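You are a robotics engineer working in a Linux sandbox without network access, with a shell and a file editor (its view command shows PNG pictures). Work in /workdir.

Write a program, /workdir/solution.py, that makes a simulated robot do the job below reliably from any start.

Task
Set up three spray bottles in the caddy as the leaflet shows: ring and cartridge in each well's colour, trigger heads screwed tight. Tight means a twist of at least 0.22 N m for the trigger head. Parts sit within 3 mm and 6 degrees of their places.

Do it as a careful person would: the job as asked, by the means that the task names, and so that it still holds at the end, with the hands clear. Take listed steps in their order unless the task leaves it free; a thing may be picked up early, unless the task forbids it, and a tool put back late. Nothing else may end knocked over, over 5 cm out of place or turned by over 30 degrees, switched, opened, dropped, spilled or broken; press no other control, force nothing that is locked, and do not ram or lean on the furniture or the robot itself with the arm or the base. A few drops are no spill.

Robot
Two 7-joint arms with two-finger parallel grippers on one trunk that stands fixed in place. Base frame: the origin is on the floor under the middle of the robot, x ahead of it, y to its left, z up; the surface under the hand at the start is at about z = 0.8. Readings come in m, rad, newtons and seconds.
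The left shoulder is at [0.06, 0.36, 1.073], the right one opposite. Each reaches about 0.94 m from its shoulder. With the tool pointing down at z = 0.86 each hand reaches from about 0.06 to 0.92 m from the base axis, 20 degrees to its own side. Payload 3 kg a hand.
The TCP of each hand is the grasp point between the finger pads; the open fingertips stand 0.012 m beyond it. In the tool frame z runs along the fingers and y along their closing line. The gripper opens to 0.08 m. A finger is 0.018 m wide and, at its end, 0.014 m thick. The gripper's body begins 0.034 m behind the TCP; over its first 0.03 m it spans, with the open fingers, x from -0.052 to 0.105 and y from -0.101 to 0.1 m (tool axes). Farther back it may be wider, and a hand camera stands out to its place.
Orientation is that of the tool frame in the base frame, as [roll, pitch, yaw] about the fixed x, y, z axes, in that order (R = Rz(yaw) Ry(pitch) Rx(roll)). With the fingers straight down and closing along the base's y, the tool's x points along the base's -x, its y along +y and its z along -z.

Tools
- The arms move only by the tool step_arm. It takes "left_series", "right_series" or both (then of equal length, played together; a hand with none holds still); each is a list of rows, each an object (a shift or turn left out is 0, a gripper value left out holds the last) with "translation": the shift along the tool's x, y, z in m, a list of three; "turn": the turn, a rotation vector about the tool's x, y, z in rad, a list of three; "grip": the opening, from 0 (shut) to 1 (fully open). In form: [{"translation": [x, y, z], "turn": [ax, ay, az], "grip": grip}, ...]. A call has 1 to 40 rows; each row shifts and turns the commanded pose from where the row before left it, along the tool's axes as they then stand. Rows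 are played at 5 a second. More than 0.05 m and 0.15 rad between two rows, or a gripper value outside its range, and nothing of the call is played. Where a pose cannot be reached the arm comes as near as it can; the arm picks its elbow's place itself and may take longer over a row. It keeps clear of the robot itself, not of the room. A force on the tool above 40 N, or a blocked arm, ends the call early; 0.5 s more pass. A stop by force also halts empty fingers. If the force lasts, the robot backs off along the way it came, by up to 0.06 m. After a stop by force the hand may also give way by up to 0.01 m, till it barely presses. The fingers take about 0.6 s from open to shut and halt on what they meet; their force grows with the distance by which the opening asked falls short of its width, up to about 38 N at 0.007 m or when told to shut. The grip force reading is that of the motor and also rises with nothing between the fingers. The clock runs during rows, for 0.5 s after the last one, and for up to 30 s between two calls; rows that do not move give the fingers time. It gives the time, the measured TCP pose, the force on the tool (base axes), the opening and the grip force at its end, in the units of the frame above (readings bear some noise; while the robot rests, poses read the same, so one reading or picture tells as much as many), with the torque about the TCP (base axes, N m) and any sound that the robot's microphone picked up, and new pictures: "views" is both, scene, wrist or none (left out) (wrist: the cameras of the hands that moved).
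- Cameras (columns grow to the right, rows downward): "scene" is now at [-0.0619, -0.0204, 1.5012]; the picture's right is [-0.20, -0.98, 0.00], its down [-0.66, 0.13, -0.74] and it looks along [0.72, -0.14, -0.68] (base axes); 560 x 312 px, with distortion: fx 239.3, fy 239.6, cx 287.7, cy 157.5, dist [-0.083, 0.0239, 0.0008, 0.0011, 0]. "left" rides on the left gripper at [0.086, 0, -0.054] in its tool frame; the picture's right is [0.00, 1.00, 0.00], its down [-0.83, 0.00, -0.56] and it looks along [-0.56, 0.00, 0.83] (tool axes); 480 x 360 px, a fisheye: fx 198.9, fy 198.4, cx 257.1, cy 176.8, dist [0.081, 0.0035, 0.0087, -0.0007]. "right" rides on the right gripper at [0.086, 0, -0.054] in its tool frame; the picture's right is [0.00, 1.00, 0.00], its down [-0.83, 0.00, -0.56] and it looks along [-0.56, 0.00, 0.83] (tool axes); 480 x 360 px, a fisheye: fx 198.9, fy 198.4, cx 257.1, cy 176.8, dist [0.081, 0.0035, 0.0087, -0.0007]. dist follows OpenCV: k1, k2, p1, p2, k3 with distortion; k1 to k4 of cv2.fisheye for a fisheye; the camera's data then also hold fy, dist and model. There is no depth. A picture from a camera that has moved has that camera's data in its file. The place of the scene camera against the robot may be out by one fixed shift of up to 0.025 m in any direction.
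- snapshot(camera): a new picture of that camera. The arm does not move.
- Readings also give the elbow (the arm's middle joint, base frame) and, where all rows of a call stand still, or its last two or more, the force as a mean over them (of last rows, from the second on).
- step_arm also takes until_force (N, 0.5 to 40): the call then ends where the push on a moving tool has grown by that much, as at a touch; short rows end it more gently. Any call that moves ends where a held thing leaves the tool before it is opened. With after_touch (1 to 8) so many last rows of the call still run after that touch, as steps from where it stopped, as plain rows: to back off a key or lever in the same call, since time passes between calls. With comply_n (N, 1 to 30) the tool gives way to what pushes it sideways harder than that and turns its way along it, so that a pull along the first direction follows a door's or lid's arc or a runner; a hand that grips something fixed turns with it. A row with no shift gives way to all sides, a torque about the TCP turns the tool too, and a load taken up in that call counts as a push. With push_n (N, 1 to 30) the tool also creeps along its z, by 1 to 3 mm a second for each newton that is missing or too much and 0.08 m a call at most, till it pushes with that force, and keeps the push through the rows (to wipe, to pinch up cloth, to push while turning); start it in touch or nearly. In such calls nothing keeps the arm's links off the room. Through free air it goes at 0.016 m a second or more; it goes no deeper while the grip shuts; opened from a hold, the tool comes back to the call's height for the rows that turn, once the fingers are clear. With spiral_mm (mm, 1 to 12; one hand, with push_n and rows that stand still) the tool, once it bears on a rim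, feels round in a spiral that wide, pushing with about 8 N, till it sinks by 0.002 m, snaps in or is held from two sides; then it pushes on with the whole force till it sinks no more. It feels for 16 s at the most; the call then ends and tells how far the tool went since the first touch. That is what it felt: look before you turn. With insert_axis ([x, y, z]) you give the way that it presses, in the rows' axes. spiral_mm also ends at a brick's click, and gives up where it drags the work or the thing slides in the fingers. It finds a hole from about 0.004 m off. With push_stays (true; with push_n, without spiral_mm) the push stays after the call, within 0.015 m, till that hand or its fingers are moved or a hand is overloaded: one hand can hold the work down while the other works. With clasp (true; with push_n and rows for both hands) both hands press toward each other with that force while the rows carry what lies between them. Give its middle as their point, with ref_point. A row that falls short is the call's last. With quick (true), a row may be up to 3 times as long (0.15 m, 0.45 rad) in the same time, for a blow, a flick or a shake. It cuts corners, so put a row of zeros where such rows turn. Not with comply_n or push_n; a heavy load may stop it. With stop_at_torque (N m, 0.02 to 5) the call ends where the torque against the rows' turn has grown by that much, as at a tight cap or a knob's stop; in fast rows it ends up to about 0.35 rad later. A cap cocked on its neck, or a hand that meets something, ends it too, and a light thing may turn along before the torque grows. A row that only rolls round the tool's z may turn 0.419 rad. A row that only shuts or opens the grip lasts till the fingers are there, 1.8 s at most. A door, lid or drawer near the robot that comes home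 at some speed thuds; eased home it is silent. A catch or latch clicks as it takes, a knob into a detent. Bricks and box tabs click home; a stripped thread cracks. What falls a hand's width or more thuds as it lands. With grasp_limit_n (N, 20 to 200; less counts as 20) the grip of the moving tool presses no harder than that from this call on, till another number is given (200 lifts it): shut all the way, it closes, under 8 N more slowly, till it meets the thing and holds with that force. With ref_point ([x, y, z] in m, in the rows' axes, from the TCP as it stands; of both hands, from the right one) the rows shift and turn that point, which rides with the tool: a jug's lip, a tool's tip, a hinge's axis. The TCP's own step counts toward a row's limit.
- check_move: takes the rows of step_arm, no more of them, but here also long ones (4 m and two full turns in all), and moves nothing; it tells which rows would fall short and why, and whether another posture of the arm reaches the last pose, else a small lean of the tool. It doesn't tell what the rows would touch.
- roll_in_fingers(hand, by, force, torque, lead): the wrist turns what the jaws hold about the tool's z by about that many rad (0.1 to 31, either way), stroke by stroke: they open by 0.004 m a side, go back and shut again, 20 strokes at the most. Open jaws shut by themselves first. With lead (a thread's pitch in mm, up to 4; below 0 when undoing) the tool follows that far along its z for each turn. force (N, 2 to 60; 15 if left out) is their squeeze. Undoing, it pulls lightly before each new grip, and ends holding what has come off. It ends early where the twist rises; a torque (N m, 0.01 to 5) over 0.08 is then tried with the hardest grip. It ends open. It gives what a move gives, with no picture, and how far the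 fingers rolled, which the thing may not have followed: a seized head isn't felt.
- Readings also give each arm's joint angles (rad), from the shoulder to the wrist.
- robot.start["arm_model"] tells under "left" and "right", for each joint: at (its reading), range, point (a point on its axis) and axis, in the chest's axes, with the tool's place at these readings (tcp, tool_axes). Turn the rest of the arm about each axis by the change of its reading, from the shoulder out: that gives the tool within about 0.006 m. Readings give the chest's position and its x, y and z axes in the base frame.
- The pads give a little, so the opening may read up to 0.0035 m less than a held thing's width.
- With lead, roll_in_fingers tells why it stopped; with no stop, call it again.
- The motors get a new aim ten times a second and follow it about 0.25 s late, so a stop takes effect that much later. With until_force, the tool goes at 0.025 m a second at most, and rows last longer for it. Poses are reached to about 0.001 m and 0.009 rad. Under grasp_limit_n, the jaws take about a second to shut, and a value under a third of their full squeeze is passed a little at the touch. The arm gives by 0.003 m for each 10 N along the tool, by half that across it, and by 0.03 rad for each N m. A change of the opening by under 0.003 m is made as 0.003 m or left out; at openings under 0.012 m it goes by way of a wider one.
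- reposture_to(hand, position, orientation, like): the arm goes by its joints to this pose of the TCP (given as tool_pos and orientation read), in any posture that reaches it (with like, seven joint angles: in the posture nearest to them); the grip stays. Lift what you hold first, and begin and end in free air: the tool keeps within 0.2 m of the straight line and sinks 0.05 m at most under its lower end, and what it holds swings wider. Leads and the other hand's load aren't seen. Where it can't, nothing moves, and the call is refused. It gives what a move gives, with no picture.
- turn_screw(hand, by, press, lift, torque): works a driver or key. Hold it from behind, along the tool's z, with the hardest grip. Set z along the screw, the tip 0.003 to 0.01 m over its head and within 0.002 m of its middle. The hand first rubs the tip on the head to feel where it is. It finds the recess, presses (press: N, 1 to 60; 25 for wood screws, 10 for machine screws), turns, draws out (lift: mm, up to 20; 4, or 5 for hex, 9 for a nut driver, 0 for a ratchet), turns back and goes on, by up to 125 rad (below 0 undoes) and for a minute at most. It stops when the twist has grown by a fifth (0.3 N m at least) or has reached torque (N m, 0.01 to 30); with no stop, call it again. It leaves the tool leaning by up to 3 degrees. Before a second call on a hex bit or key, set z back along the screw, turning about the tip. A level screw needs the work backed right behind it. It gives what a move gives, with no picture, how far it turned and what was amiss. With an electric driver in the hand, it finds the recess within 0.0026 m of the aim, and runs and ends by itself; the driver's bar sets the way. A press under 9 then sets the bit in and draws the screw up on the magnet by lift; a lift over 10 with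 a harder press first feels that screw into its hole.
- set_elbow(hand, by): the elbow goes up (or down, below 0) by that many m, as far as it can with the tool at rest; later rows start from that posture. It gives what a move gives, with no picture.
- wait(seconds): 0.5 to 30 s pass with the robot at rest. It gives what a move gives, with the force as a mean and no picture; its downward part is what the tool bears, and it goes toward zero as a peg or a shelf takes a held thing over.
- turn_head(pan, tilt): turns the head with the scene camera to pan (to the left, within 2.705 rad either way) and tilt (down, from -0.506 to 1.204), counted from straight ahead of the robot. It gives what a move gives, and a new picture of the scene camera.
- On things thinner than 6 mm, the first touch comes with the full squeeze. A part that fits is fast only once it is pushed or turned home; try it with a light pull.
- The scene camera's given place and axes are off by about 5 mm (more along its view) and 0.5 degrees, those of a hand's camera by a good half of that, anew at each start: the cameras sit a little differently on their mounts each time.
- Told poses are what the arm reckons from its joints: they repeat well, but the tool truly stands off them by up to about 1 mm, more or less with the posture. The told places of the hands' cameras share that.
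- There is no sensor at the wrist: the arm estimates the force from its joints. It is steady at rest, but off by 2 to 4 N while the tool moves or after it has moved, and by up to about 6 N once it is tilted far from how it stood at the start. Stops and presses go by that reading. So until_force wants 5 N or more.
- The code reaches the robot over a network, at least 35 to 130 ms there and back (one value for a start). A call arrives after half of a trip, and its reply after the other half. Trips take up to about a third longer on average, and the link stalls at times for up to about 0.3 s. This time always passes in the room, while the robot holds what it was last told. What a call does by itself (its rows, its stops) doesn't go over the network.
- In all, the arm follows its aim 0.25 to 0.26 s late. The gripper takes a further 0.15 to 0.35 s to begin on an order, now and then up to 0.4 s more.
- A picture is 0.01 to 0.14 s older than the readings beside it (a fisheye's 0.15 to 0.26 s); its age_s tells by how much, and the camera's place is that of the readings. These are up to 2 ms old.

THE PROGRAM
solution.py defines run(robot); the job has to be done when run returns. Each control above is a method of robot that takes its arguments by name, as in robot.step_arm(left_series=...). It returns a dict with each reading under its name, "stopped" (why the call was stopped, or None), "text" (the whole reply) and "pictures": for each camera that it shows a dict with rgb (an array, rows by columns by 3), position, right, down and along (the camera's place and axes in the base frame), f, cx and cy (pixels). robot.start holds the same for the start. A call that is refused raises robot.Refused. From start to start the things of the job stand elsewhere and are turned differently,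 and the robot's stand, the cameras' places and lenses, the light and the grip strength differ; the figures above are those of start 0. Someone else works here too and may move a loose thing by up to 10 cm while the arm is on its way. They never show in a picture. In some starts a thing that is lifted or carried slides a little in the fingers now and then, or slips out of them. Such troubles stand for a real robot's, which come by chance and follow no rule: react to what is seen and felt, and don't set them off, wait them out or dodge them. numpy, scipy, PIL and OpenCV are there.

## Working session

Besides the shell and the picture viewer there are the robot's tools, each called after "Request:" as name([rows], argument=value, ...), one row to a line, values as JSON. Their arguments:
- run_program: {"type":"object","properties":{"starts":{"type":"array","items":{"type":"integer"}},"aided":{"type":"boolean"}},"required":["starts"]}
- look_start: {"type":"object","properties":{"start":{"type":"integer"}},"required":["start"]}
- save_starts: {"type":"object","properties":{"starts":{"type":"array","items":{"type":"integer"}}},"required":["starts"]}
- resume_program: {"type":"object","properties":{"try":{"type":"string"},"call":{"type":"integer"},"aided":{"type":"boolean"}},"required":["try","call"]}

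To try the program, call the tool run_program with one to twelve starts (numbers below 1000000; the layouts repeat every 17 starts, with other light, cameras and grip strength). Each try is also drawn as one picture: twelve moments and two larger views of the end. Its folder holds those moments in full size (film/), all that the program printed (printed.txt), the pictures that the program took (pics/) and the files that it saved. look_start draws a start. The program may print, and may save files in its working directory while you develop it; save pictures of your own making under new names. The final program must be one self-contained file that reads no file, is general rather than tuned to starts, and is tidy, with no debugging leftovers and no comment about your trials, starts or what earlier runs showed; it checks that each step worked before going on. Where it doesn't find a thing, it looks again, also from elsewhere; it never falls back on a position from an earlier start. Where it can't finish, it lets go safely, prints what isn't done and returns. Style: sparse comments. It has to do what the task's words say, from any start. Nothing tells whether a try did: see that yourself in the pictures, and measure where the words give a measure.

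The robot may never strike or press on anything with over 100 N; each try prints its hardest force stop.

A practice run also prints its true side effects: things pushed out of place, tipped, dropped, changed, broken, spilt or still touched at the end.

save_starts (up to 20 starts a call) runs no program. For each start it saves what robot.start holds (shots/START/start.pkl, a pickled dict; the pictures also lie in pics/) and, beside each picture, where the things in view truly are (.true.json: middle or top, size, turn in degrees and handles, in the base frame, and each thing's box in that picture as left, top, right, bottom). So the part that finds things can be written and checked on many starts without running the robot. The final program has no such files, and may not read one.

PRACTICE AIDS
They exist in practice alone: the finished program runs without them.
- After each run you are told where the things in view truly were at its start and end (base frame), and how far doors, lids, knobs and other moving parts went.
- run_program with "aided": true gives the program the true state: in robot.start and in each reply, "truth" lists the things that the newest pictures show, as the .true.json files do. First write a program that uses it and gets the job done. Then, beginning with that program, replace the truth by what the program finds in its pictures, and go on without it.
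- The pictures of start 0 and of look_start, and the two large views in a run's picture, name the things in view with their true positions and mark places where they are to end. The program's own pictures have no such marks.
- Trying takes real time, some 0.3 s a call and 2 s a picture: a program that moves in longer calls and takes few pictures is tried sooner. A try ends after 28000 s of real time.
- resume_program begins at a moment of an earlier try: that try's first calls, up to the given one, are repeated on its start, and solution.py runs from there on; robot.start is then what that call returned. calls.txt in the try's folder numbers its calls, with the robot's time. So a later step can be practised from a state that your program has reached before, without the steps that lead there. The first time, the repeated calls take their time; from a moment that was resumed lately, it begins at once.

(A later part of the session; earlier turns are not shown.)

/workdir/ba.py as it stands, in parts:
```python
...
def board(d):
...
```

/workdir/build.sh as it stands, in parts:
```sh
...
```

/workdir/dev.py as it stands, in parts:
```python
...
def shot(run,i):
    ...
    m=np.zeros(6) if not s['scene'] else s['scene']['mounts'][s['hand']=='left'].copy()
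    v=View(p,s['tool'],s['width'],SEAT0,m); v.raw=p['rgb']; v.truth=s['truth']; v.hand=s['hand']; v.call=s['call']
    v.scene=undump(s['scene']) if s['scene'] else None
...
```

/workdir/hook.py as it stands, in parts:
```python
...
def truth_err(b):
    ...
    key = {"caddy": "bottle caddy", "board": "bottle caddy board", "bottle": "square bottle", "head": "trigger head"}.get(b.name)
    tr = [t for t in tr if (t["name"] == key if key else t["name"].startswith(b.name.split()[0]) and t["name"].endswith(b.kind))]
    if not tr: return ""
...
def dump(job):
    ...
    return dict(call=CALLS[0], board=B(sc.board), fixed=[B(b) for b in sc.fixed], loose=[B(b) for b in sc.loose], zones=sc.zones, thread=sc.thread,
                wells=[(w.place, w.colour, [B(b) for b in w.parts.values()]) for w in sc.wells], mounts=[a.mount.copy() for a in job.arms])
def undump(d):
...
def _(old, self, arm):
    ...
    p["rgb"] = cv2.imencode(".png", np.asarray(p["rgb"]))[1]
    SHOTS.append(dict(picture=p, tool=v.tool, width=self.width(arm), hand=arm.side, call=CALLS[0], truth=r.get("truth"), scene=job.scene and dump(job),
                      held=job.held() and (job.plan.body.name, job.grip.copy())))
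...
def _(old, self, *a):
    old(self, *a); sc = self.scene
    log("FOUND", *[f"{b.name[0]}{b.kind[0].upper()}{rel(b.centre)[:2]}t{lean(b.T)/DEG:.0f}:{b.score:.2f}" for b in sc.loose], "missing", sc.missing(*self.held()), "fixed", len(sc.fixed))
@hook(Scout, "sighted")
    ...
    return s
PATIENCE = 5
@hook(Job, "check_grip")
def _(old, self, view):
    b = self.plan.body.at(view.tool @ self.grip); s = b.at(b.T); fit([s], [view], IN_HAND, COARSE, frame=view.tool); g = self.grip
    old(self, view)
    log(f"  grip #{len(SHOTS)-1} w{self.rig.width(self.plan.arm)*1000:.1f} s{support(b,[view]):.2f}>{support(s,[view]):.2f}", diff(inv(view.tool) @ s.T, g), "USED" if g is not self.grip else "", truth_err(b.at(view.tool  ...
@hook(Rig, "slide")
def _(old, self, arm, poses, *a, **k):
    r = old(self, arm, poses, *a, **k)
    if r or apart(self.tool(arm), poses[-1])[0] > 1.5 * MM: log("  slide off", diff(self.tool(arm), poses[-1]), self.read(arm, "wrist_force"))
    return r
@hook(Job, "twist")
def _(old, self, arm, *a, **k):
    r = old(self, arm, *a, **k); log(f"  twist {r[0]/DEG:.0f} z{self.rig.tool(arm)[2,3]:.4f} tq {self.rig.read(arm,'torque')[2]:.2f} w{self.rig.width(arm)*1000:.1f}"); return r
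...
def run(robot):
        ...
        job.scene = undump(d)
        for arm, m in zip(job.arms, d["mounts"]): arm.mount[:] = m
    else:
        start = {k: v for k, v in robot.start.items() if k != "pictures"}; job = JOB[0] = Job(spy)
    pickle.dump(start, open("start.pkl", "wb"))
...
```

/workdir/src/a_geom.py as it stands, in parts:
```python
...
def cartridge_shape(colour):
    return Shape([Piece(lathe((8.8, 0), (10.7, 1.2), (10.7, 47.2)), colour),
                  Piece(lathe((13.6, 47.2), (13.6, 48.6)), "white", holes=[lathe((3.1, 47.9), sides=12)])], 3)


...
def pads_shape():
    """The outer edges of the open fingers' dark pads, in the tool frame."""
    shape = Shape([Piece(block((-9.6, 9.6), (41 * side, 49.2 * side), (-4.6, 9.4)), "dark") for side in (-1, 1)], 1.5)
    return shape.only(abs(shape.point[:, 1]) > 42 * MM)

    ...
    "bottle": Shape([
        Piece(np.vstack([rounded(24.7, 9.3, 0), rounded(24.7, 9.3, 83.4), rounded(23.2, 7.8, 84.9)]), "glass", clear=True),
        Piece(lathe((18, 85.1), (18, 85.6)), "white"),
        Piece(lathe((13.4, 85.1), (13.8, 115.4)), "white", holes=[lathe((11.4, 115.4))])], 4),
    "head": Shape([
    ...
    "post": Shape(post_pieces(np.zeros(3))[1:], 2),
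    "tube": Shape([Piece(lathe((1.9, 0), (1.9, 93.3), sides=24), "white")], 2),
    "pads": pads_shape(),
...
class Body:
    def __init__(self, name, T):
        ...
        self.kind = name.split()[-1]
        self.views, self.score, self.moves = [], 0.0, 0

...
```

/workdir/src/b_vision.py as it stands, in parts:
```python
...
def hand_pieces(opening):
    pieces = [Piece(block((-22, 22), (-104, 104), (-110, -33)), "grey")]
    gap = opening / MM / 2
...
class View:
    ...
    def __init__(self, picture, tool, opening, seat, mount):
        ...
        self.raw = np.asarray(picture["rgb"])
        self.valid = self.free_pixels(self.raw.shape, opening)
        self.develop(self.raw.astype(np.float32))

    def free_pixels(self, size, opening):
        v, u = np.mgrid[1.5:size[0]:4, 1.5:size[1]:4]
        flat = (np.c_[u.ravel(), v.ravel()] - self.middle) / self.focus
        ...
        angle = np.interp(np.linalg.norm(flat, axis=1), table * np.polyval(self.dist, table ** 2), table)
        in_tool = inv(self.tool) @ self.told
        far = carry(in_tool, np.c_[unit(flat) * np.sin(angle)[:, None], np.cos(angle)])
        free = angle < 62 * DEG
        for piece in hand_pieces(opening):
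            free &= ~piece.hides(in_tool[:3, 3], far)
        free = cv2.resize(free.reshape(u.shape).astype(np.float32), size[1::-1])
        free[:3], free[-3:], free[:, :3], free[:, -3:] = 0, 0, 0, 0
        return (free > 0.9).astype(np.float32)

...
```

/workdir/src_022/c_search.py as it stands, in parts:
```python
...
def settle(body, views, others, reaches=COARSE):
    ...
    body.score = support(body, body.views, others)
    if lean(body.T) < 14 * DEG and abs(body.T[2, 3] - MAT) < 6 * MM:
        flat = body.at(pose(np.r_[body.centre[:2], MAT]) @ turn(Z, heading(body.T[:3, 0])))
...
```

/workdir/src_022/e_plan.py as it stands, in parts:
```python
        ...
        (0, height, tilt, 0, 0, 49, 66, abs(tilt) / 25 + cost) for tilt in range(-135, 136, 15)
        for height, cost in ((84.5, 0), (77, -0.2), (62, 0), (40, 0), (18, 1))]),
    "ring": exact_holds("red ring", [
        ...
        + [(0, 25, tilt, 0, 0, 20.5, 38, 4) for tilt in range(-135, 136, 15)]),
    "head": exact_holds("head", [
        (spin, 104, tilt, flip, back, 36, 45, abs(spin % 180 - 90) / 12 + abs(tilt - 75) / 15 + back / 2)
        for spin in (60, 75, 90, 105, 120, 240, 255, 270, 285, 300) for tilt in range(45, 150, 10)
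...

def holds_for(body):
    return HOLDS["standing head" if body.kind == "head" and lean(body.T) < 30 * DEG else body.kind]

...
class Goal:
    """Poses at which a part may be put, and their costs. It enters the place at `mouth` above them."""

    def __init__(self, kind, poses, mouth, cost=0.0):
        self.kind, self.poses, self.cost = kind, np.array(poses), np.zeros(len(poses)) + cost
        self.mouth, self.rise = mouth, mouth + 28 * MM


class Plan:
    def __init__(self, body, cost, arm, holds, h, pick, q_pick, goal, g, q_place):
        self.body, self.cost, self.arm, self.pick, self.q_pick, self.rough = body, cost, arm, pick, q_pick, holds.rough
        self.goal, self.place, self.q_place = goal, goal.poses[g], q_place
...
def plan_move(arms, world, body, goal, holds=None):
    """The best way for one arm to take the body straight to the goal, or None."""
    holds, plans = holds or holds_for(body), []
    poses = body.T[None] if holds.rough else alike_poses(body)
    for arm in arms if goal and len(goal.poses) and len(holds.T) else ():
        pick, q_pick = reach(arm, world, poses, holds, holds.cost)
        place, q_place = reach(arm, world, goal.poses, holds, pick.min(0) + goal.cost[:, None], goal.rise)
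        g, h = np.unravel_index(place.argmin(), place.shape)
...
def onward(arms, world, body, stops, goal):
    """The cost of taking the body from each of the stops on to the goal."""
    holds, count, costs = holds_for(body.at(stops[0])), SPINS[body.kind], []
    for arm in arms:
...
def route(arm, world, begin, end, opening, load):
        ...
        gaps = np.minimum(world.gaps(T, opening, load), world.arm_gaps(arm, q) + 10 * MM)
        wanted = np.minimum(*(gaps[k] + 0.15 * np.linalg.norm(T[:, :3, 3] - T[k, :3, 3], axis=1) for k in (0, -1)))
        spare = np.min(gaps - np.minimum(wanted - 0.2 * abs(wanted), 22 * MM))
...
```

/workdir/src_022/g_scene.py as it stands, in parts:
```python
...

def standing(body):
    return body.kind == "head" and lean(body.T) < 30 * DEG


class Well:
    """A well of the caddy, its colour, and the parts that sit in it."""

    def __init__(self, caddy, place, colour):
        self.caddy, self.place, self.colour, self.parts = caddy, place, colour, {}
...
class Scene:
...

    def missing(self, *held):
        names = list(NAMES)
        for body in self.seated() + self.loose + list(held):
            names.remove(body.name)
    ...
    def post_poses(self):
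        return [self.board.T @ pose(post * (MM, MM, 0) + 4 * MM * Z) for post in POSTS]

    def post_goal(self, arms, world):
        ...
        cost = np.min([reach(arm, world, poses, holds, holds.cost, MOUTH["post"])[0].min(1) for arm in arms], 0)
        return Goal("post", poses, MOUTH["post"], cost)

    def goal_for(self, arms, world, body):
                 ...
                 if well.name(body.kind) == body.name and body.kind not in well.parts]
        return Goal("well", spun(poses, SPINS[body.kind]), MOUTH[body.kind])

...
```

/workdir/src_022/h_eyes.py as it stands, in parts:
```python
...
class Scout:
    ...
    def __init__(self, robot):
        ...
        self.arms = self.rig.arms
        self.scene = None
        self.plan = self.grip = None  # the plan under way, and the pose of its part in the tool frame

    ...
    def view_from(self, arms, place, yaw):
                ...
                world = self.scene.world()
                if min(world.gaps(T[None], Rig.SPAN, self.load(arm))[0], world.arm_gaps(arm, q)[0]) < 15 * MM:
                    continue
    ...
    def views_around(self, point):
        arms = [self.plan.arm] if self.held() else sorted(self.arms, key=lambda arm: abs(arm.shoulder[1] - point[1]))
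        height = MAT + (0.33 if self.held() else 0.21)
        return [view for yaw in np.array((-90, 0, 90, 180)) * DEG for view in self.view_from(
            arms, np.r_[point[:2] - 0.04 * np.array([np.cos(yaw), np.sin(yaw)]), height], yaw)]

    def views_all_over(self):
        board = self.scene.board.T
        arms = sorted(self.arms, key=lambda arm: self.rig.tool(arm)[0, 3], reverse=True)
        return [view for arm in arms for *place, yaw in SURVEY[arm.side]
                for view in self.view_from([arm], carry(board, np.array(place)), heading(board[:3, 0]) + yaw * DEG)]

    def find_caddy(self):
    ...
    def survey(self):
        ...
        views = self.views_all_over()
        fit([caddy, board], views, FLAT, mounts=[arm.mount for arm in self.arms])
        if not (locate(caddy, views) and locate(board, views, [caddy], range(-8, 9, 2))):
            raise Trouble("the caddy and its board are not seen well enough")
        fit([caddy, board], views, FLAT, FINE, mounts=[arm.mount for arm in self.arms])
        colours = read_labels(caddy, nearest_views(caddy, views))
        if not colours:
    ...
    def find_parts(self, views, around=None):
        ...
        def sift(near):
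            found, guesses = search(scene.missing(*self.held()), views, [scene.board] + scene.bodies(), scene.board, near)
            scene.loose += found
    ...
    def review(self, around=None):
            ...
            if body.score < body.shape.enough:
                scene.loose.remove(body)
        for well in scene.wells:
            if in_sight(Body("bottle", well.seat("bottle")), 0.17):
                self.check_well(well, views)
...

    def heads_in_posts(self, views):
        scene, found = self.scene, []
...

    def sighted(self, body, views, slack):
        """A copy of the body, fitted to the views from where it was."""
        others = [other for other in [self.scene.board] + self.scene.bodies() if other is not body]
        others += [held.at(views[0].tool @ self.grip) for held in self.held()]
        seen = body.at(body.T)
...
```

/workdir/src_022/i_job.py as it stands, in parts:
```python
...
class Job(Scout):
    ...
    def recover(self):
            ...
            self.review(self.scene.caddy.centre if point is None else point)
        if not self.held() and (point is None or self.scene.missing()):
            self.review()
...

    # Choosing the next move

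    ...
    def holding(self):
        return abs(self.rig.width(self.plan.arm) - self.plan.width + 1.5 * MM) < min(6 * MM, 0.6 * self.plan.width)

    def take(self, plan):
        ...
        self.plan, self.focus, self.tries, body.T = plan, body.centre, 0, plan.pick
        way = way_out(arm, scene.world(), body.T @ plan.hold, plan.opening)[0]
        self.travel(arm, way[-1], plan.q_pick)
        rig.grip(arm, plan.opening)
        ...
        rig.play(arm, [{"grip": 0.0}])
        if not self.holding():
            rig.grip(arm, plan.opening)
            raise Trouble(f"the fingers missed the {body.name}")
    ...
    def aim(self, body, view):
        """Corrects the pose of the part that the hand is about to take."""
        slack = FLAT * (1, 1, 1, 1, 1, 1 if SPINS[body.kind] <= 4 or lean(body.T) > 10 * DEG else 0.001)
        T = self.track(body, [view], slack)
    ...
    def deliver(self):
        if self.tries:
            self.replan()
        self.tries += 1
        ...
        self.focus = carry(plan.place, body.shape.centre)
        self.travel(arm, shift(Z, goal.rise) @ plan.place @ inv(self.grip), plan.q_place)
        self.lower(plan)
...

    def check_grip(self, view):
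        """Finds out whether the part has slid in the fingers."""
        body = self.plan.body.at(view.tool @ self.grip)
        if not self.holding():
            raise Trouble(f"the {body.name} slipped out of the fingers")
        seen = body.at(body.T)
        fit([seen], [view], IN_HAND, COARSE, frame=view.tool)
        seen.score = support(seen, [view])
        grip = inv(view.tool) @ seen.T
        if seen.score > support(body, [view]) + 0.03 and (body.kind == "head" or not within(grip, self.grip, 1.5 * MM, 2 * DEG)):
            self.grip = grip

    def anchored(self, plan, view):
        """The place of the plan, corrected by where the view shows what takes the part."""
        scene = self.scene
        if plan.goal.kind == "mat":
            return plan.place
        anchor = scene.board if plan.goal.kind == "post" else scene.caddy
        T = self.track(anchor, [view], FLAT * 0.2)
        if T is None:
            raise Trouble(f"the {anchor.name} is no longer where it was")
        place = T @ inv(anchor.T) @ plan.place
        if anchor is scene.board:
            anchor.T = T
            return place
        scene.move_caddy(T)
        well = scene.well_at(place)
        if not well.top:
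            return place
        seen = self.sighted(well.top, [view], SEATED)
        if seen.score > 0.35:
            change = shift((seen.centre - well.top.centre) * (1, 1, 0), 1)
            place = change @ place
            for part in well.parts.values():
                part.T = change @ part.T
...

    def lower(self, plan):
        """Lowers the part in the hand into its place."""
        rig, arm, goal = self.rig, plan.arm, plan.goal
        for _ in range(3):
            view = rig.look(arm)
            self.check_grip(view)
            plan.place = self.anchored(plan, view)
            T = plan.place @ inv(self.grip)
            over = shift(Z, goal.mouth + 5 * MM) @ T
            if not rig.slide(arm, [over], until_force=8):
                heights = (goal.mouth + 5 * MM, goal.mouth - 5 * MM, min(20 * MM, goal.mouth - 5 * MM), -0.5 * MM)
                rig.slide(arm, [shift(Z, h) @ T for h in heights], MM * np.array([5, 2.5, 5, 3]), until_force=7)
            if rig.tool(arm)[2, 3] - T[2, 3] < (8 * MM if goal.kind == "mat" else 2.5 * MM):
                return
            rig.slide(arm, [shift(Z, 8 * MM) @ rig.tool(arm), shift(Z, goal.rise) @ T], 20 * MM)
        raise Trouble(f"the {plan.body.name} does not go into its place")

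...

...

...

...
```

```bash
cd /workdir; cat > t21.py <<'E'
from t20 import *
ims=[]
for run,i in (('022_start10',60),('022_start5',44)):
    v=cshot(run,i); b,_=in_hand(v.held,v,[Z,-v.tool[2,:3]*(1,0,1)]); sc=v.scene
    post=min((Body('post',sc.board.T@pose(p*MM)) for p in POSTS),key=lambda p:np.linalg.norm(p.centre-b.T[:3,3])); p0=post.centre
    fit([post],[v],FLAT*(.2,.2,1,1,1,.001),COARSE,[b]); tube=Body('tube',b.T.copy()); fit([tube],[v],np.array([.01*MM]*3+[1.5*DEG]*3),(5,3,2,1.5),frame=v.tool)
    print(b.score,support(post,[v],[b]),(post.centre-p0)*1000,support(tube,[v]),(tube.T-b.T)[:3,3]*1000)
    im=draw(v,[b],2)[:,180:860]; z=draw(v,[post,tube],8,(b.T[:3,3],42)); ims.append(np.hstack([im[48:720,:],z[:672]]))
cv2.imwrite('v/a.png',cv2.resize(np.vstack(ims),None,fx=.8,fy=.8,interpolation=cv2.INTER_AREA)[...,::-1])
E
OMP_NUM_THREADS=1 python t21.py; cat ba.log
```

```text
0.3073338508665733 0.0 [0. 0. 0.] 0.44311454276667367 [ 0.1 -0.1 -0. ]
0.5679836681390119 0.9530992205965892 [ 0.7 -0.4 -0. ] 0.0 [0. 0. 0.]
371 328
4 {'board': (277, 0.73), 'boardn': (21, 0.71), 'bottle': (331, 0.53), 'bottleH': (25, 0.24), 'bottlen': (72, 0.42), 'caddy': (295, 0.72), 'caddyn': (2, 0.66), 'cartridge': (238, 0.64), 'cartridgeH': (12, 0.3), 'cartridgen': (36, 0.49), 'head': (311, 0.52), 'headH': (2, 0.22), 'headn': (6, 0.41), 'padsn': (30, 0.94), 'ring': (231, 0.63), 'ringH': (15, 0.43), 'ringn': (74, 0.56)}
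3 {'board': (276, 0.62), 'boardn': (22, 0.56), 'bottle': (330, 0.55), 'bottleH': (25, 0.17), 'bottlen': (72, 0.43), 'caddy': (295, 0.67), 'caddyn': (2, 0.29), 'cartridge': (237, 0.67), 'cartridgeH': (12, 0.37), 'cartridgen': (37, 0.57), 'head': (304, 0.68), 'headH': (2, 0.32), 'headn': (6, 0.67), 'padsn': (30, 0.68), 'ring': (231, 0.66), 'ringH': (15, 0.34), 'ringn': (74, 0.61)}
```

View /workdir/v/a.png

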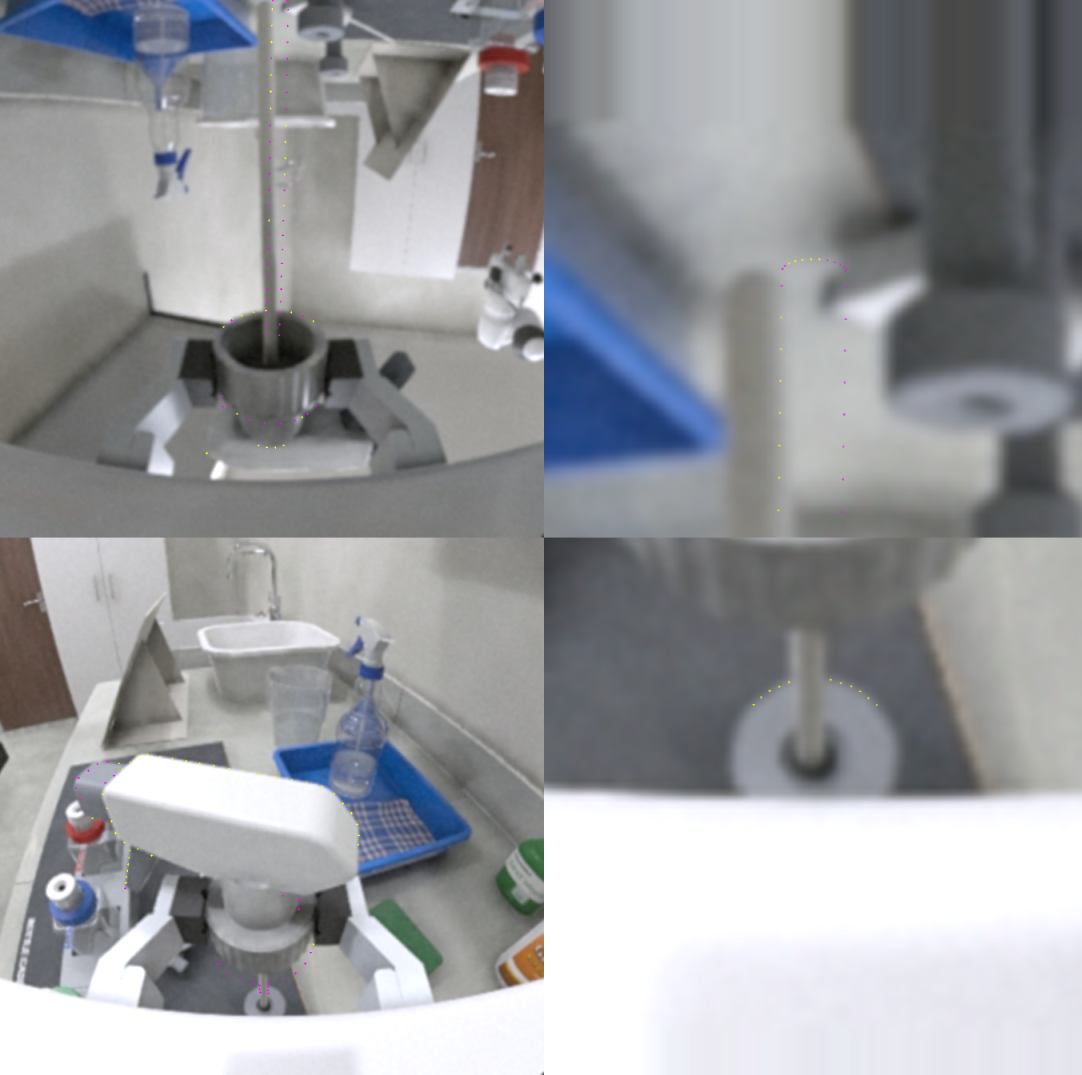

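```bash
cd /workdir; cat > t21.py <<'E'
from dev import *
np.set_printoptions(precision=1)
L=[]
for run in [0,1,2,3,6,7,9,12,13,14]:
    V,M,th=load(run); B={n:Body(n,T) for n,T in pickle.load(open(f'lay/{run}.pkl','rb'))}; pv=[pad_view([v for v in V if v.hand==h]) for h in M]
    for r in (COARSE,FINE): fit([B['caddy'],B['board']],V,FLAT,r,pad_views=pv)
    for h,p in zip(M,pv):
        sd=np.std([v.raw.astype(float)/np.percentile(v.raw,90) for v in V if v.hand==h],0).mean(2).astype(np.float32); g=p.rgb.mean(2); row=[]
        for y in (-25,0,25):
            z=np.arange(-45,-28,.1); uv=p.project(carry(p.tool,MM*np.c_[np.full(len(z),20),np.full(len(z),y),z]))[:,None]
            s=sample(g,uv)[:,0]; row.append(z[np.abs(s[4:]-s[:-4]).argmax()+2])
        L.append(row+[(inv(p.tool)@p.T)[0,3]*1000,(inv(p.tool)@p.T)[2,3]*1000])
L=np.array(L); print(np.median(L,0),L[:,1], np.sort(L[:,4]))
E
OMP_NUM_THREADS=1 python t21.py; cat ba.log | tail -n +4
```

```text
[-35.7 -35.5 -35.6  86.7 -54.3] [-44.8 -35.6 -32.3 -36.1 -41.4 -35.7 -34.5 -34.5 -35.9 -35.7 -32.4 -33.8 -36.1 -44.8 -35.5 -33.6 -29.1 -31.5 -35.1 -44.5] [-58.2 -58.1 -58.  -56.3 -56.3 -55.3 -54.9 -54.8 -54.7 -54.4 -54.2 -54.1 -53.8 -52.9 -52.5 -52.4 -52.1 -52.  -51.3 -48.4]
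2.5 {'board': (277, 0.75), 'boardn': (21, 0.73), 'bottle': (331, 0.62), 'bottleH': (25, 0.24), 'bottlen': (72, 0.56), 'caddy': (295, 0.78), 'caddyn': (2, 0.53), 'cartridge': (238, 0.69), 'cartridgeH': (12, 0.53), 'cartridgen': (37, 0.62), 'head': (303, 0.77), 'headH': (2, 0.49), 'headn': (6, 0.75), 'padsn': (30, 0.75), 'ring': (232, 0.69), 'ringH': (15, 0.39), 'ringn': (74, 0.64)}
2 {'board': (277, 0.81), 'boardn': (21, 0.79), 'bottle': (330, 0.66), 'bottleH': (25, 0.32), 'bottlen': (72, 0.63), 'caddy': (295, 0.81), 'caddyn': (2, 0.77), 'cartridge': (238, 0.77), 'cartridgeH': (12, 0.59), 'cartridgen': (37, 0.71), 'head': (302, 0.82), 'headH': (2, 0.65), 'headn': (6, 0.86), 'padsn': (30, 0.95), 'ring': (232, 0.79), 'ringH': (15, 0.66), 'ringn': (74, 0.72)}
```

```bash
cd /workdir; tail -n 8 ba.log | cut -c1-420; python - <<'E'
def sub(p,*pairs):
    s=open(p).read()
    for a,b in zip(pairs[::2],pairs[1::2]):
        assert s.count(a)==1,(p,a,s.count(a)); s=s.replace(a,b)
    open(p,'w').write(s)
def cut(p,a,b,new):
    s=open(p).read(); i=s.index(a); j=s.index(b,i) if b else len(s); open(p,'w').write(s[:i]+new+s[j:])
import inspect
open('ed.py','w').write('''def sub(p,*pairs):
    p=p if '.' in p else __import__('glob').glob('/workdir/src/'+p+'_*.py')[0]; s=open(p).read()
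    for a,b in zip(pairs[::2],pairs[1::2]):
        assert s.count(a)==1,(p,a,s.count(a)); s=s.replace(a,b)
    open(p,'w').write(s)
def cut(p,a,b,new):
    p=p if '.' in p else __import__('glob').glob('/workdir/src/'+p+'_*.py')[0]
    s=open(p).read(); i=s.index(a); j=s.index(b,i) if b else len(s); open(p,'w').write(s[:i]+new+s[j:])
''')
E
python - <<'E'
from ed import *
sub('a','Piece(lathe((1.9, 0), (1.9, 93.3), sides=24), "white")], 2)','Piece(lathe((1.9, 0), (1.9, 93.3)), "grey")], 2)',
 'self.views, self.score, self.moves = [], 0.0, 0','self.views, self.score, self.moves, self.failed = [], 0.0, 0, []')
sub('b','block((-22, 22), (-104, 104), (-110, -33))','block((-20.5, 20.5), (-104, 104), (-110, -35))',
 '''        self.valid = self.free_pixels(self.raw.shape, opening)
''','''        self.opening = opening
        self.mask()
''','''    def free_pixels(self, size, opening):
''','''    def mask(self):
        """Marks the pixels that the hand leaves free."""
        size = self.raw.shape
''','inv(self.tool) @ self.told','inv(self.tool) @ self.T','in hand_pieces(opening):\n            free','in hand_pieces(self.opening):\n            free',
 '        return (free > 0.9).astype(np.float32)','        self.valid = (free > 0.9).astype(np.float32)')
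sub('c','if lean(body.T) < 14 * DEG and abs','if body.kind != "head" and lean(body.T) < 14 * DEG and abs')
sub('e','((84.5, 0), (77, -0.2)','((82.7, 0), (77, -0.2)',
 '''    "head": exact_holds("head", [
''','''    # The camera rides on the shroud's side, from where it sees the tube's end and the post.
    "head": exact_holds("head", [
        (spin, 102.5, tilt, 0, back, 36, 45, abs(spin % 180 - 90) / 12 + abs(tilt - 75) / 5 + back / 2)
        for spin in (60, 75, 90, 105, 120, 240, 255, 270, 285, 300) for tilt in range(65, 86, 5) for back in (0, 4)]),
    "lying head": exact_holds("head", [
''','(spin, 104, tilt, flip, back, 36, 45, abs(spin % 180 - 90) / 12 + abs(tilt - 75) / 15','(spin, 102.5, tilt, flip, back, 36, 45, abs(spin % 180 - 90) / 12 + abs(tilt - 100) / 20',
 '''def holds_for(body):
    return HOLDS["standing head" if body.kind == "head" and lean(body.T) < 30 * DEG else body.kind]''',
 '''def standing(body):
    return body.kind == "head" and lean(body.T) < 30 * DEG


def holds_for(body, goal):
    if body.kind == "head" and goal.kind != "post":
        return HOLDS["standing head" if standing(body) else "lying head"]
    return HOLDS[body.kind]''',
 '''    """Poses at which a part may be put, and their costs. It enters the place at `mouth` above them."""

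    def __init__(self, kind, poses, mouth, cost=0.0):
        self.kind, self.poses, self.cost = kind, np.array(poses), np.zeros(len(poses)) + cost
        self.mouth, self.rise = mouth, mouth + 28 * MM
''','''    """Poses at which a part may be put, and their costs. It enters the place at `mouth` above them.

    Before that, the hand looks from `rise` above them and from `beside` them.
    """

    def __init__(self, kind, poses, mouth, cost=0.0, beside=(0, 0, 0)):
        self.kind, self.poses, self.cost = kind, np.array(poses), np.zeros(len(poses)) + cost
        self.mouth, self.rise = mouth, mouth + 28 * MM
        self.hover = pose(beside + self.rise * Z)
''','''    holds, plans = holds or holds_for(body), []
    poses = body.T[None] if holds.rough else alike_poses(body)
    for arm in arms if goal and len(goal.poses) and len(holds.T) else ():
        pick, q_pick = reach(arm, world, poses, holds, holds.cost)
''','''    if not goal or not len(goal.poses):
        return None
    holds, plans = holds or holds_for(body, goal), []
    poses = body.T[None] if holds.rough else alike_poses(body)
    tools = poses[:, None] @ holds.T
    base = holds.cost + sum(15 * (np.linalg.norm(tools - failed, axis=(2, 3)) < 0.5) for failed in body.failed)
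    for arm in arms if len(holds.T) else ():
        pick, q_pick = reach(arm, world, poses, holds, base)
''','holds_for(body.at(stops[0])), SPINS','holds_for(body.at(stops[0]), goal), SPINS',
 '''        wanted = np.minimum(*(gaps''','''        if load is not None:
            gaps = np.minimum(gaps, carry(world.back @ T, load.mean(0)[None])[:, 0, 0] - FLOORS[0, 0, 0])
        wanted = np.minimum(*(gaps''')
sub('g','''def standing(body):
    return body.kind == "head" and lean(body.T) < 30 * DEG


''','','return Goal("post", poses, MOUTH["post"], cost)','return Goal("post", poses, MOUTH["post"], cost, -25 * MM * self.board.T[:3, 0])',
 'return Goal("well", spun(poses, SPINS[body.kind]), MOUTH[body.kind])','''beside = 50 * MM * self.board.T[:3, 0] * (body.kind == "head")  # to see the tube against the mat
        return Goal("well", spun(poses, SPINS[body.kind]), MOUTH[body.kind], beside=beside)''',
 'pose(post * (MM, MM, 0) + 4 * MM * Z)','pose(post * MM + 4 * MM * Z)')
sub('h','''        fit([caddy, board], views, FLAT, mounts=[arm.mount for arm in self.arms])
''','''        pads = [pad_view(own) for arm in self.arms if (own := [view for view in views if view.mount is arm.mount])]
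        fit([caddy, board], views, FLAT, pad_views=pads)
''','''        fit([caddy, board], views, FLAT, FINE, mounts=[arm.mount for arm in self.arms])
''','''        fit([caddy, board], views, FLAT, FINE, pad_views=pads)
        for view in views:
            view.mask()
''','''        arms = [self.plan.arm] if self.held() else sorted(self.arms, key=lambda arm: abs(arm.shoulder[1] - point[1]))
        height = MAT + (0.33 if self.held() else 0.21)
''','''        arms = sorted(self.arms, key=lambda arm: abs(arm.shoulder[1] - point[1]))
''','np.sin(yaw)]), height], yaw)]','np.sin(yaw)]), MAT + 0.21], yaw)]',
 'world.gaps(T[None], Rig.SPAN, self.load(arm))','world.gaps(T[None], Rig.SPAN)',
 '''        board = self.scene.board.T
        arms = sorted(self.arms, key=lambda arm: self.rig.tool(arm)[0, 3], reverse=True)
        return [view for arm in arms for *place, yaw in SURVEY[arm.side]
                for view in self.view_from([arm], carry(board, np.array(place)), heading(board[:3, 0]) + yaw * DEG)]
''','''        board, askew = self.scene.board.T, next(self.askew)
        arms = sorted(self.arms, key=lambda arm: self.rig.tool(arm)[0, 3], reverse=True)
        return [view for arm in arms for *place, yaw in SURVEY[arm.side] for view in self.view_from(
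            [arm], carry(board, np.array(place)), heading(board[:3, 0]) + (yaw + askew) * DEG)]
''','''        self.scene = None
''','''        self.scene, self.askew = None, itertools.cycle((0, 0, -35, 35))
''','''    def heads_in_posts(''','''    def follow_caddy(self, arm):
        """Finds the caddy again with the hand that holds a part, from straight above where it is."""
        caddy, views = self.scene.caddy.at(self.scene.caddy.T), []
        for _ in range(3):
            views.append(self.rig.look(arm))
            if locate(caddy, views, self.scene.bodies(self.scene.caddy)):
                self.scene.move_caddy(caddy.T)
                return
            self.rig.slide(arm, [shift(Z, 45 * MM) @ self.rig.tool(arm)])

    def heads_in_posts(''')
s=open('src/h_eyes.py').read().replace('scene.missing(*self.held())','scene.missing()'); open('src/h_eyes.py','w').write(s)
sub('g','def missing(self, *held):','def missing(self):',' + self.loose + list(held):',' + self.loose:')

cut('i','IN_HAND =','    # Choosing','''IN_HAND = np.array([0.4 * MM, 0.15 * MM, 3 * MM, 0.1 * DEG, 0.3 * DEG, 0.15 * DEG])
SWUNG = np.array([0.01 * MM, 0.01 * MM, 0.01 * MM, 1 * DEG, 1 * DEG, 1 * DEG])
EASY = 24
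TIGHT = 0.42
PATIENCE = 7  # troubles in a row, with no part set up between them


class Job(Scout):
    def __init__(self, robot):
        super().__init__(robot)
        self.focus = None  # where to look again after trouble
        self.clear = set()  # parts that the bottles will not shut in
        self.tries = 0  # of putting down the part in the hand

    def progress(self):
        return len(self.scene.seated()) if self.scene and self.scene.wells else -1

    def run(self):
        troubles, best, doubt = 0, -1, False
        while troubles < PATIENCE and (doubt or self.progress() < len(NAMES)):
            try:
                if self.progress() < 0:
                    self.survey()
                elif doubt:
                    self.recover()
                elif self.held():
                    self.deliver()
                else:
                    self.take(self.choose())
                doubt = False
                if self.progress() > best:
                    troubles, best = 0, self.progress()
            except Trouble as trouble:
                print(f"Trying again: {trouble}.")
                troubles, doubt = troubles + 1, True
        self.finish()

    def recover(self):
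        if self.held() and not self.holding():
            self.grip, self.focus = None, self.rig.tool(self.plan.arm)[:3, 3]
        for arm in self.arms:
            if self.rig.tool(arm)[2, 3] < MAT + 0.22:
                self.withdraw(arm, check=False)
        if self.held():
            self.follow_caddy(self.plan.arm)
            return
        point, self.focus = self.focus, None
        if point is not None:
            self.review(point)
        if point is None or self.scene.missing():
            self.review()

    def finish(self):
        for step in (self.put_away, self.let_go, lambda: self.park(self.arms[0]), lambda: self.park(self.arms[1])):
            try:
                step()
            except Trouble as trouble:
                print(f"While finishing: {trouble}.")
        if self.progress() < 0:
            print("Not done: the caddy was not found, so nothing is set up.")
            return
        undone = [f"{kind} of the {well.colour} well" for kind in PARTS for well in self.scene.wells
                  if kind not in well.parts]
        print(f"Not done: {', '.join(undone)}." if undone else "All three bottles are set up.")

    def put_away(self):
        if self.held() and self.holding():
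            self.tries = PATIENCE
            self.deliver()

    def let_go(self):
        """Sets a part that is still in the hand down on whatever is under it."""
        if self.held() and self.holding():
            arm, T = self.plan.arm, self.rig.tool(self.plan.arm)
            self.rig.slide(arm, [shift(Z, MAT - T[2, 3]) @ T], until_force=7)
            self.rig.grip(arm, self.plan.opening)
            self.grip = None
            self.withdraw(arm)

''')
sub('i','''        return abs(self.rig.width(self.plan.arm) - self.plan.width + 1.5 * MM) < min(6 * MM, 0.6 * self.plan.width)
''','''        return self.rig.width(self.plan.arm) > 1 * MM
''','''        if not self.holding():
            rig.grip(arm, plan.opening)''','''        if abs(rig.width(arm) - plan.width + 1.5 * MM) > min(6 * MM, 0.6 * plan.width):
            rig.grip(arm, plan.opening)''',
'''        way = way_out(arm, scene.world(), body.T @ plan.hold, plan.opening)[0]
''','''        body.failed.append(body.T @ plan.hold)
        way = way_out(arm, scene.world(), body.T @ plan.hold, plan.opening)[0]
''','''        scene.loose.remove(body)
        if standing''','''        scene.loose.remove(body)
        body.failed = []
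        if standing''',
'''        slack = FLAT * (1, 1, 1, 1, 1, 1 if''','''        edges = Edges(body, view, 1, [self.scene.board] + self.scene.bodies(body))
        if edges.count < 0.3 * edges.total:
            return
        slack = FLAT * (1, 1, 1, 1, 1, 1 if''',
'self.travel(arm, shift(Z, goal.rise) @ plan.place @ inv(self.grip), plan.q_place)','self.travel(arm, goal.hover @ plan.place @ inv(self.grip), plan.q_place)',
'''        if self.tries:
            self.replan()''','''        if self.tries:
            self.replan()''')
cut('i','    def check_grip','    def anchored','''    def check_grip(self, view):
        """Finds out how the part sits in the fingers, where it may have slid and swung."""
        plan, head = self.plan, self.plan.body.kind == "head"
        if not self.holding():
            raise Trouble(f"the {plan.body.name} slipped out of the fingers")
        downs = [np.arctan2(-T[2, 0], -T[2, 2]) for T in (view.tool, plan.pick @ plan.hold)]
        downs = downs[:1 + (abs(downs[0] - downs[1]) > 30 * DEG)]
        swings = range(-21, 22, 7) if head else (-12, -6, 0, 6, 12) if len(downs) > 1 else [0]
        guesses = []
        for down, slide, swing in itertools.product(downs, range(0, 21 if head or plan.body.kind == "bottle" else 11, 5), swings):
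            frame = view.tool @ turn(Y, down)
            guess = plan.body.at(frame @ shift(Z, slide * MM) @ turn(Y, swing * DEG - down) @ self.grip)
            fit([guess], [view], IN_HAND * ((2.5, 1, 1, 1, 10, 1) if head else 1), (6, 4, 2.5, 1.5), frame=frame)
            guess.score = support(guess, [view]) - 0.004 * slide - 0.005 * abs(swing)
            guesses.append(guess)
        best = max(guesses, key=lambda guess: guess.score)
        if best.score > 0.3:
            self.grip = inv(view.tool) @ best.T
        if head and plan.goal.kind != "mat":
            self.sight_tube(view)

    def sight_tube(self, view):
        """Swings the held head about the grip till the end of its tube lies where the view shows it."""
        guesses, across = [], unit(np.cross(Y, self.grip[:3, 2]))
        for ahead, aside in itertools.product((0, -2, 2), (0, -1, 1)):
            guess = Body("tube", view.tool @ turn(Y, ahead * DEG) @ turn(across, aside * DEG) @ self.grip)
            fit([guess], [view], SWUNG, FINE, frame=view.tool)
            guess.score = support(guess, [view]) - 0.02 * abs(ahead) - 0.02 * abs(aside)
            guesses.append(guess)
        best = max(guesses, key=lambda guess: guess.score)
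        if best.score > 0.45:
            self.grip = inv(view.tool) @ best.T

''')
cut('i','        anchor = scene.board if','        well = scene.well_at(place)','''        if plan.goal.kind == "post":
            post = self.sighted(Body("post", pose(np.r_[plan.place[:2, 3], MAT])), [view], SEATED, scene.board)
            return pose(np.r_[post.T[:2, 3], plan.place[2, 3]], plan.place[:3, :3]) if post.score > 0.5 else plan.place
        T = self.track(scene.caddy, [view], FLAT * 0.2)
        if T is None:
            raise Trouble("the caddy is no longer where it was")
        place = T @ inv(scene.caddy.T) @ plan.place
        scene.move_caddy(T)
''')
sub('h','def sighted(self, body, views, slack):','def sighted(self, body, views, slack, whole=None):','if other is not body]\n        others +=','if other not in (body, whole)]\n        others +=',
 '"""A copy of the body, fitted to the views from where it was."""','"""A copy of the body, which may be part of a whole, fitted to the views from where it was."""')
cut('i','    def lower(','    # Screwing','''    def lower(self, plan):
        """Lowers the part in the hand into its place; after a miss it looks again and tries a little off."""
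        rig, arm, goal = self.rig, plan.arm, plan.goal
        for off in (0, 0, 2, -2):
            view = rig.look(arm)
            self.check_grip(view)
            plan.place = self.anchored(plan, view)
            T = plan.place @ inv(self.grip)
            if self.enter(plan, T, shift(unit(np.cross(T[:3, 1], Z)), off * MM)):
                return
            T = rig.tool(arm)
            clear = shift(Z, max(plan.place[2, 3] + goal.mouth - (T @ self.grip)[2, 3], 0) + 12 * MM) @ T
            rig.slide(arm, [clear, goal.hover @ plan.place @ inv(self.grip)], 15 * MM)
        raise Trouble(f"the {plan.body.name} does not go into its place")

    def enter(self, plan, T, off):
        """Feels its way down to the pose, slowly through the mouth; tells whether it got there."""
        def descend(heights, steps, force, aside=pose()):
            return not rig.slide(arm, [aside @ shift(Z, h * MM) @ T for h in heights], MM * np.array(steps), until_force=force)

        def left():
            return (rig.tool(arm) - T)[2, 3] / MM

        rig, arm, mouth = self.rig, plan.arm, plan.goal.mouth / MM
        if plan.goal.kind == "mat":
            descend((mouth + 10, -2), (5, 3), 7)
            return left() < 25
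        if descend((mouth + 20, mouth + 5), 5, 10, off) and descend([mouth - 6], 1.5, 7, off):
            descend((20, -0.5), (5, 2.5), 11)
        if plan.body.kind != "head":
            return left() < 12
        if 4 < left() < 24:  # the collar sits on the rim
            rig.play(arm, [{}] * 3, push_n=10, spiral_mm=3, insert_axis=(-T[2, :3]).tolist())
        return left() < 4

''')
sub('i','''        before, count = self.rig.joints(arm)[6], int(angle / step) + 1
''','''        joint, R, count = self.rig.joints(arm)[6], self.rig.tool(arm)[:3, :3], int(angle / step) + 1
''','''        return self.rig.joints(arm)[6] - before, stopped''','''        about = self.rig.joints(arm)[6] - joint
        return about + wrap(heading(R.T @ self.rig.tool(arm)[:3, 0]) - about), stopped''',
'''            raise Trouble("the fingers lost the head while screwing it on")
''','''            raise Trouble("the fingers lost the head while screwing it on")
        self.grip = turn(Z, np.pi) @ self.grip
''')
cut('hook.py','@hook(Job, "check_grip")','@hook(Rig, "slide")','''@hook(Job, "check_grip")
def _(old, self, view):
    g = self.grip; old(self, view); b = self.plan.body.at(view.tool @ self.grip)
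    log(f"  grip #{len(SHOTS)-1} w{self.rig.width(self.plan.arm)*1000:.1f} s{support(b,[view]):.2f}", diff(self.grip, g), truth_err(b))
@hook(Job, "sight_tube")
def _(old, self, view):
    g = self.grip; old(self, view); log(f"  tube s{support(Body('tube', view.tool @ self.grip),[view]):.2f}", diff(self.grip, g))
@hook(Job, "screw")
def _(old, self, arm, well):
    h = lambda: wrap(heading((inv(well.seat("head")) @ self.rig.tool(arm) @ self.grip)[:3, 0])) / DEG
    log(f"  SCREW from {h():.1f} z{self.rig.tool(arm)[2,3]:.4f} j7 {self.rig.joints(arm)[6]:.2f}"); r = old(self, arm, well); log(f"  SCREWED to {h():.1f}"); return r
''')
sub('hook.py','sc.missing(*self.held())','sc.missing()','PATIENCE = 5','PATIENCE = 4','''    tr = [t for t in tr if''','''    if b.name == "post": return ""
    tr = [t for t in tr if''','if k != "pictures"}; job','if k != "pictures"}; start["pictures"] = {h: {k: v for k, v in p.items() if k != "rgb"} for h, p in robot.start["pictures"].items()}; job',
 'mounts=[a.mount.copy() for a in job.arms])','mounts=[a.mount.copy() for a in job.arms], seats=[job.rig.seats[a] for a in job.arms])',
 '        for arm, m in zip(job.arms, d["mounts"]): arm.mount[:] = m','        for arm, m, k in zip(job.arms, d["mounts"], d["seats"]): arm.mount[:] = m; job.rig.seats[arm] = k',
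 'hand=arm.side, call','hand=arm.side, seat=self.seats[arm], call')
sub('dev.py',"s['width'],SEAT0,m)","s['width'],s.get('seat',SEAT0),m)")
E
sh build.sh; python -c "
from dev import *
for k,h in HOLDS.items(): print(k,len(h.T))
h=HOLDS['head']; print(sorted(set(np.round(180-lean(h.T)/DEG))))
h=HOLDS['bottle']; print([(round(180-lean(T)/DEG),round(T[2,3]*1000)) for T in h.T if lean(T)>2.5])"
```

```text
cartridge [10.6, -0.6, 13.6, 46.8, 48.6, 3.0, 47.0, 1.9]
bottle [24.7, 9.4, -0.3, 84.4, 1.1, 18.0, 85.5, 13.4, 13.8, 115.2, 11.4]
head [1.9, 17.8, 93.3, 111.5, 11.6, 9.3, 0.6, -24.6, 139.6, -23.1, 143.6, -15.6, 151.4, -8.1, 152.4, 37.3, 154.7, 37.5, 137.6, 12.6, 130.5, -14.2, 130.7, 50.6, 6.2, 140.3, 152.2, 4.7, 23.9, 35.4, 49.0, 106.1, 44.3, 104.6]
caddy [36.0, 145.0, 39.3, 26.0]
board [157.6, 387.5, 7.9, 13.9, 101.0, 113.0, 3.9, 115.0, 120.0]
pads [9.4, 8.8, -5.1, 8.7, 9.7]
hc [-0.3484 -0.5544 -0.3099] mount [ 0.0205  0.0498 -0.7357 -0.1198  0.116  -0.0527] [1.5314 1.9471 3.1908 0.2035 0.1654 0.163 ]
arm [ 0.0015  0.1089 -0.0008 -0.0667 -0.0085  0.0002] [0.1749 0.165  0.1655 0.4623 0.4102 0.3729]
bottle 43
ring 14
cartridge 45
head 53
lying head 145
standing head 2
[np.float64(65.0), np.float64(70.0), np.float64(75.0), np.float64(80.0), np.float64(85.0)]
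[(0, 83)]
```

```bash
cd /workdir; grep "^1.5" ba.log | tail -1 | cut -c1-420; python - <<'E'
from ed import *
sub('a','lathe((8.8, 0), (10.7, 1.2), (10.7, 47.2))','lathe((8.9, 0), (10.6, 1), (10.6, 46.8))','lathe((13.6, 47.2), (13.6, 48.6)), "white", holes=[lathe((3.1, 47.9), sides=12)]','lathe((13.6, 46.8), (13.6, 48.6)), "white", holes=[lathe((3, 47.2), sides=12)]',
 'block((-9.6, 9.6), (41 * side, 49.2 * side), (-4.6, 9.4))','block((-9.4, 9.7), (41 * side, 48.8 * side), (-5.1, 8.7))','rounded(23.2, 7.8, 84.9)','rounded(23.6, 8.2, 84.5)','(13.8, 115.4)), "white", holes=[lathe((11.4, 115.4))]','(13.8, 115.2)), "white", holes=[lathe((11.4, 115.2))]')
sub('e','((82.7, 0), (77, -0.2)','((85.5, 2), (82.5, 0), (77, -0.2)')
E
cat > t20.py <<'E'
from dev import *
np.set_printoptions(precision=1)
class O: pass
for run in sys.argv[1:]:
    SH=rundata(run)[1]; last=None
    for i,s in enumerate(SH[:46]):
        if not s['held']: last=None; continue
        if last is not None: continue
        last=1; v=cshot(run,i); t=true_of(v.held,v.truth)
        if t is None or v.held.kind in('ring',): continue
        j=Job.__new__(Job); j.holding=lambda:True; j.grip=s['held'][1]; p=j.plan=O(); p.body=v.held; p.goal=O(); p.goal.kind='well'; p.pick=np.eye(4); p.hold=DOWN
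        t0=time.time(); j.check_grip(v); b=v.held.at(v.tool@j.grip); R=v.tool[:3,:3]
        print(run[9:],i,b.kind[:4],(v.held.centre-t['centre'])@R*1000,(b.centre-t['centre'])@R*1000,'%.2f'%support(b,[v]),'t%.1f/%d'%(lean(b.T)/DEG,t['tilt']),'%.1fs'%(time.time()-t0),'tube %.2f'%support(Body('tube',b.T),[v]) if b.kind=='head' else '')
E
python t20.py 022_start8 022_start16 022_start5
```

```text
1.5 {'board': (276, 0.82), 'boardn': (22, 0.8), 'bottle': (330, 0.66), 'bottleH': (25, 0.38), 'bottlen': (72, 0.64), 'caddy': (295, 0.82), 'caddyn': (2, 0.79), 'cartridge': (238, 0.71), 'cartridgeH': (12, 0.57), 'cartridgen': (37, 0.65), 'head': (302, 0.84), 'headH': (2, 0.71), 'headn': (6, 0.9), 'padsn': (30, 0.95), 'ring': (232, 0.8), 'ringH': (15, 0.68), 'ringn': (74, 0.73)}
8 12 bott [ 0.4 -0.5  0.3] [ 0.4 -0.5  0.3] 0.18 t0.1/0 0.1s 
8 15 bott [  0.2  -0.5 -11. ] [  0.2  -0.5 -11. ] 0.15 t0.1/0 0.1s 
8 36 bott [-0.3  0.4 -9.5] [-0.4  0.4  0.2] 0.37 t0.2/0 0.1s 
16 12 bott [-0.7  0.4  1.1] [-0.9  0.5  0.7] 0.37 t0.1/1 0.1s 
16 15 bott [1.  0.2 0.1] [ 0.6  0.2 -0.7] 0.35 t0.0/0 0.1s 
16 18 bott [ 0.5 -0.1 -3.4] [ 0.5 -0.1 -3.4] 0.20 t0.1/0 0.1s 
16 32 cart [1.5 0.9 0.2] [ 1.5  0.9 -0.4] 0.33 t0.2/2 0.1s 
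16 35 cart [0.5 0.7 0.7] [0.5 0.6 0.7] 0.45 t0.1/1 0.1s 
16 38 cart [-1.1 -0.5  0.4] [-0.8 -0.5  0.2] 0.63 t0.1/0 0.1s 
16 41 head [-1.7  0.2 -1.7] [ 0.3  0.2 -1.3] 0.47 t2.6/1 2.0s tube 0.00
5 12 bott [0.4 0.2 0.1] [-0.1  0.3 -0.2] 0.35 t0.2/1 0.1s 
5 15 bott [-1.3  0.   0.5] [-1.1  0.   2.8] 0.41 t0.3/1 0.1s 
5 18 bott [0.9 0.1 0.3] [ 0.5  0.2 -0.7] 0.31 t0.1/1 0.1s 
5 35 cart [-0.3  0.1  0.1] [-0.3 -0.   0.7] 0.43 t0.2/1 0.1s 
5 38 cart [ 0.4 -1.2  0.7] [ 0.4 -1.2  0.9] 0.42 t0.2/1 0.1s 
5 41 cart [ 1.2 -0.5  0.5] [ 1.2 -0.5  1. ] 0.47 t0.1/1 0.1s 
5 44 head [ 2.2  0.3 -1.5] [0.9 0.4 0.9] 0.33 t0.2/4 2.0s tube 0.74
```

```bash
cd /workdir; cat > t21.py <<'E'
from dev import *
ims=[]
for run,i in (('022_start8',12),('022_start8',15),('022_start5',12)):
    v=cshot(run,i); t=true_of(v.held,v.truth); b=v.held.at(shift(t['centre']-v.held.centre,1)@v.held.T)
    ims.append(draw(v,[b],3,(v.tool[:3,3],75),gamma=1)[:420,40:410])
cv2.imwrite('v/a.png',np.hstack(ims)[...,::-1])
E
python t21.py
```

```text
(no output)
```

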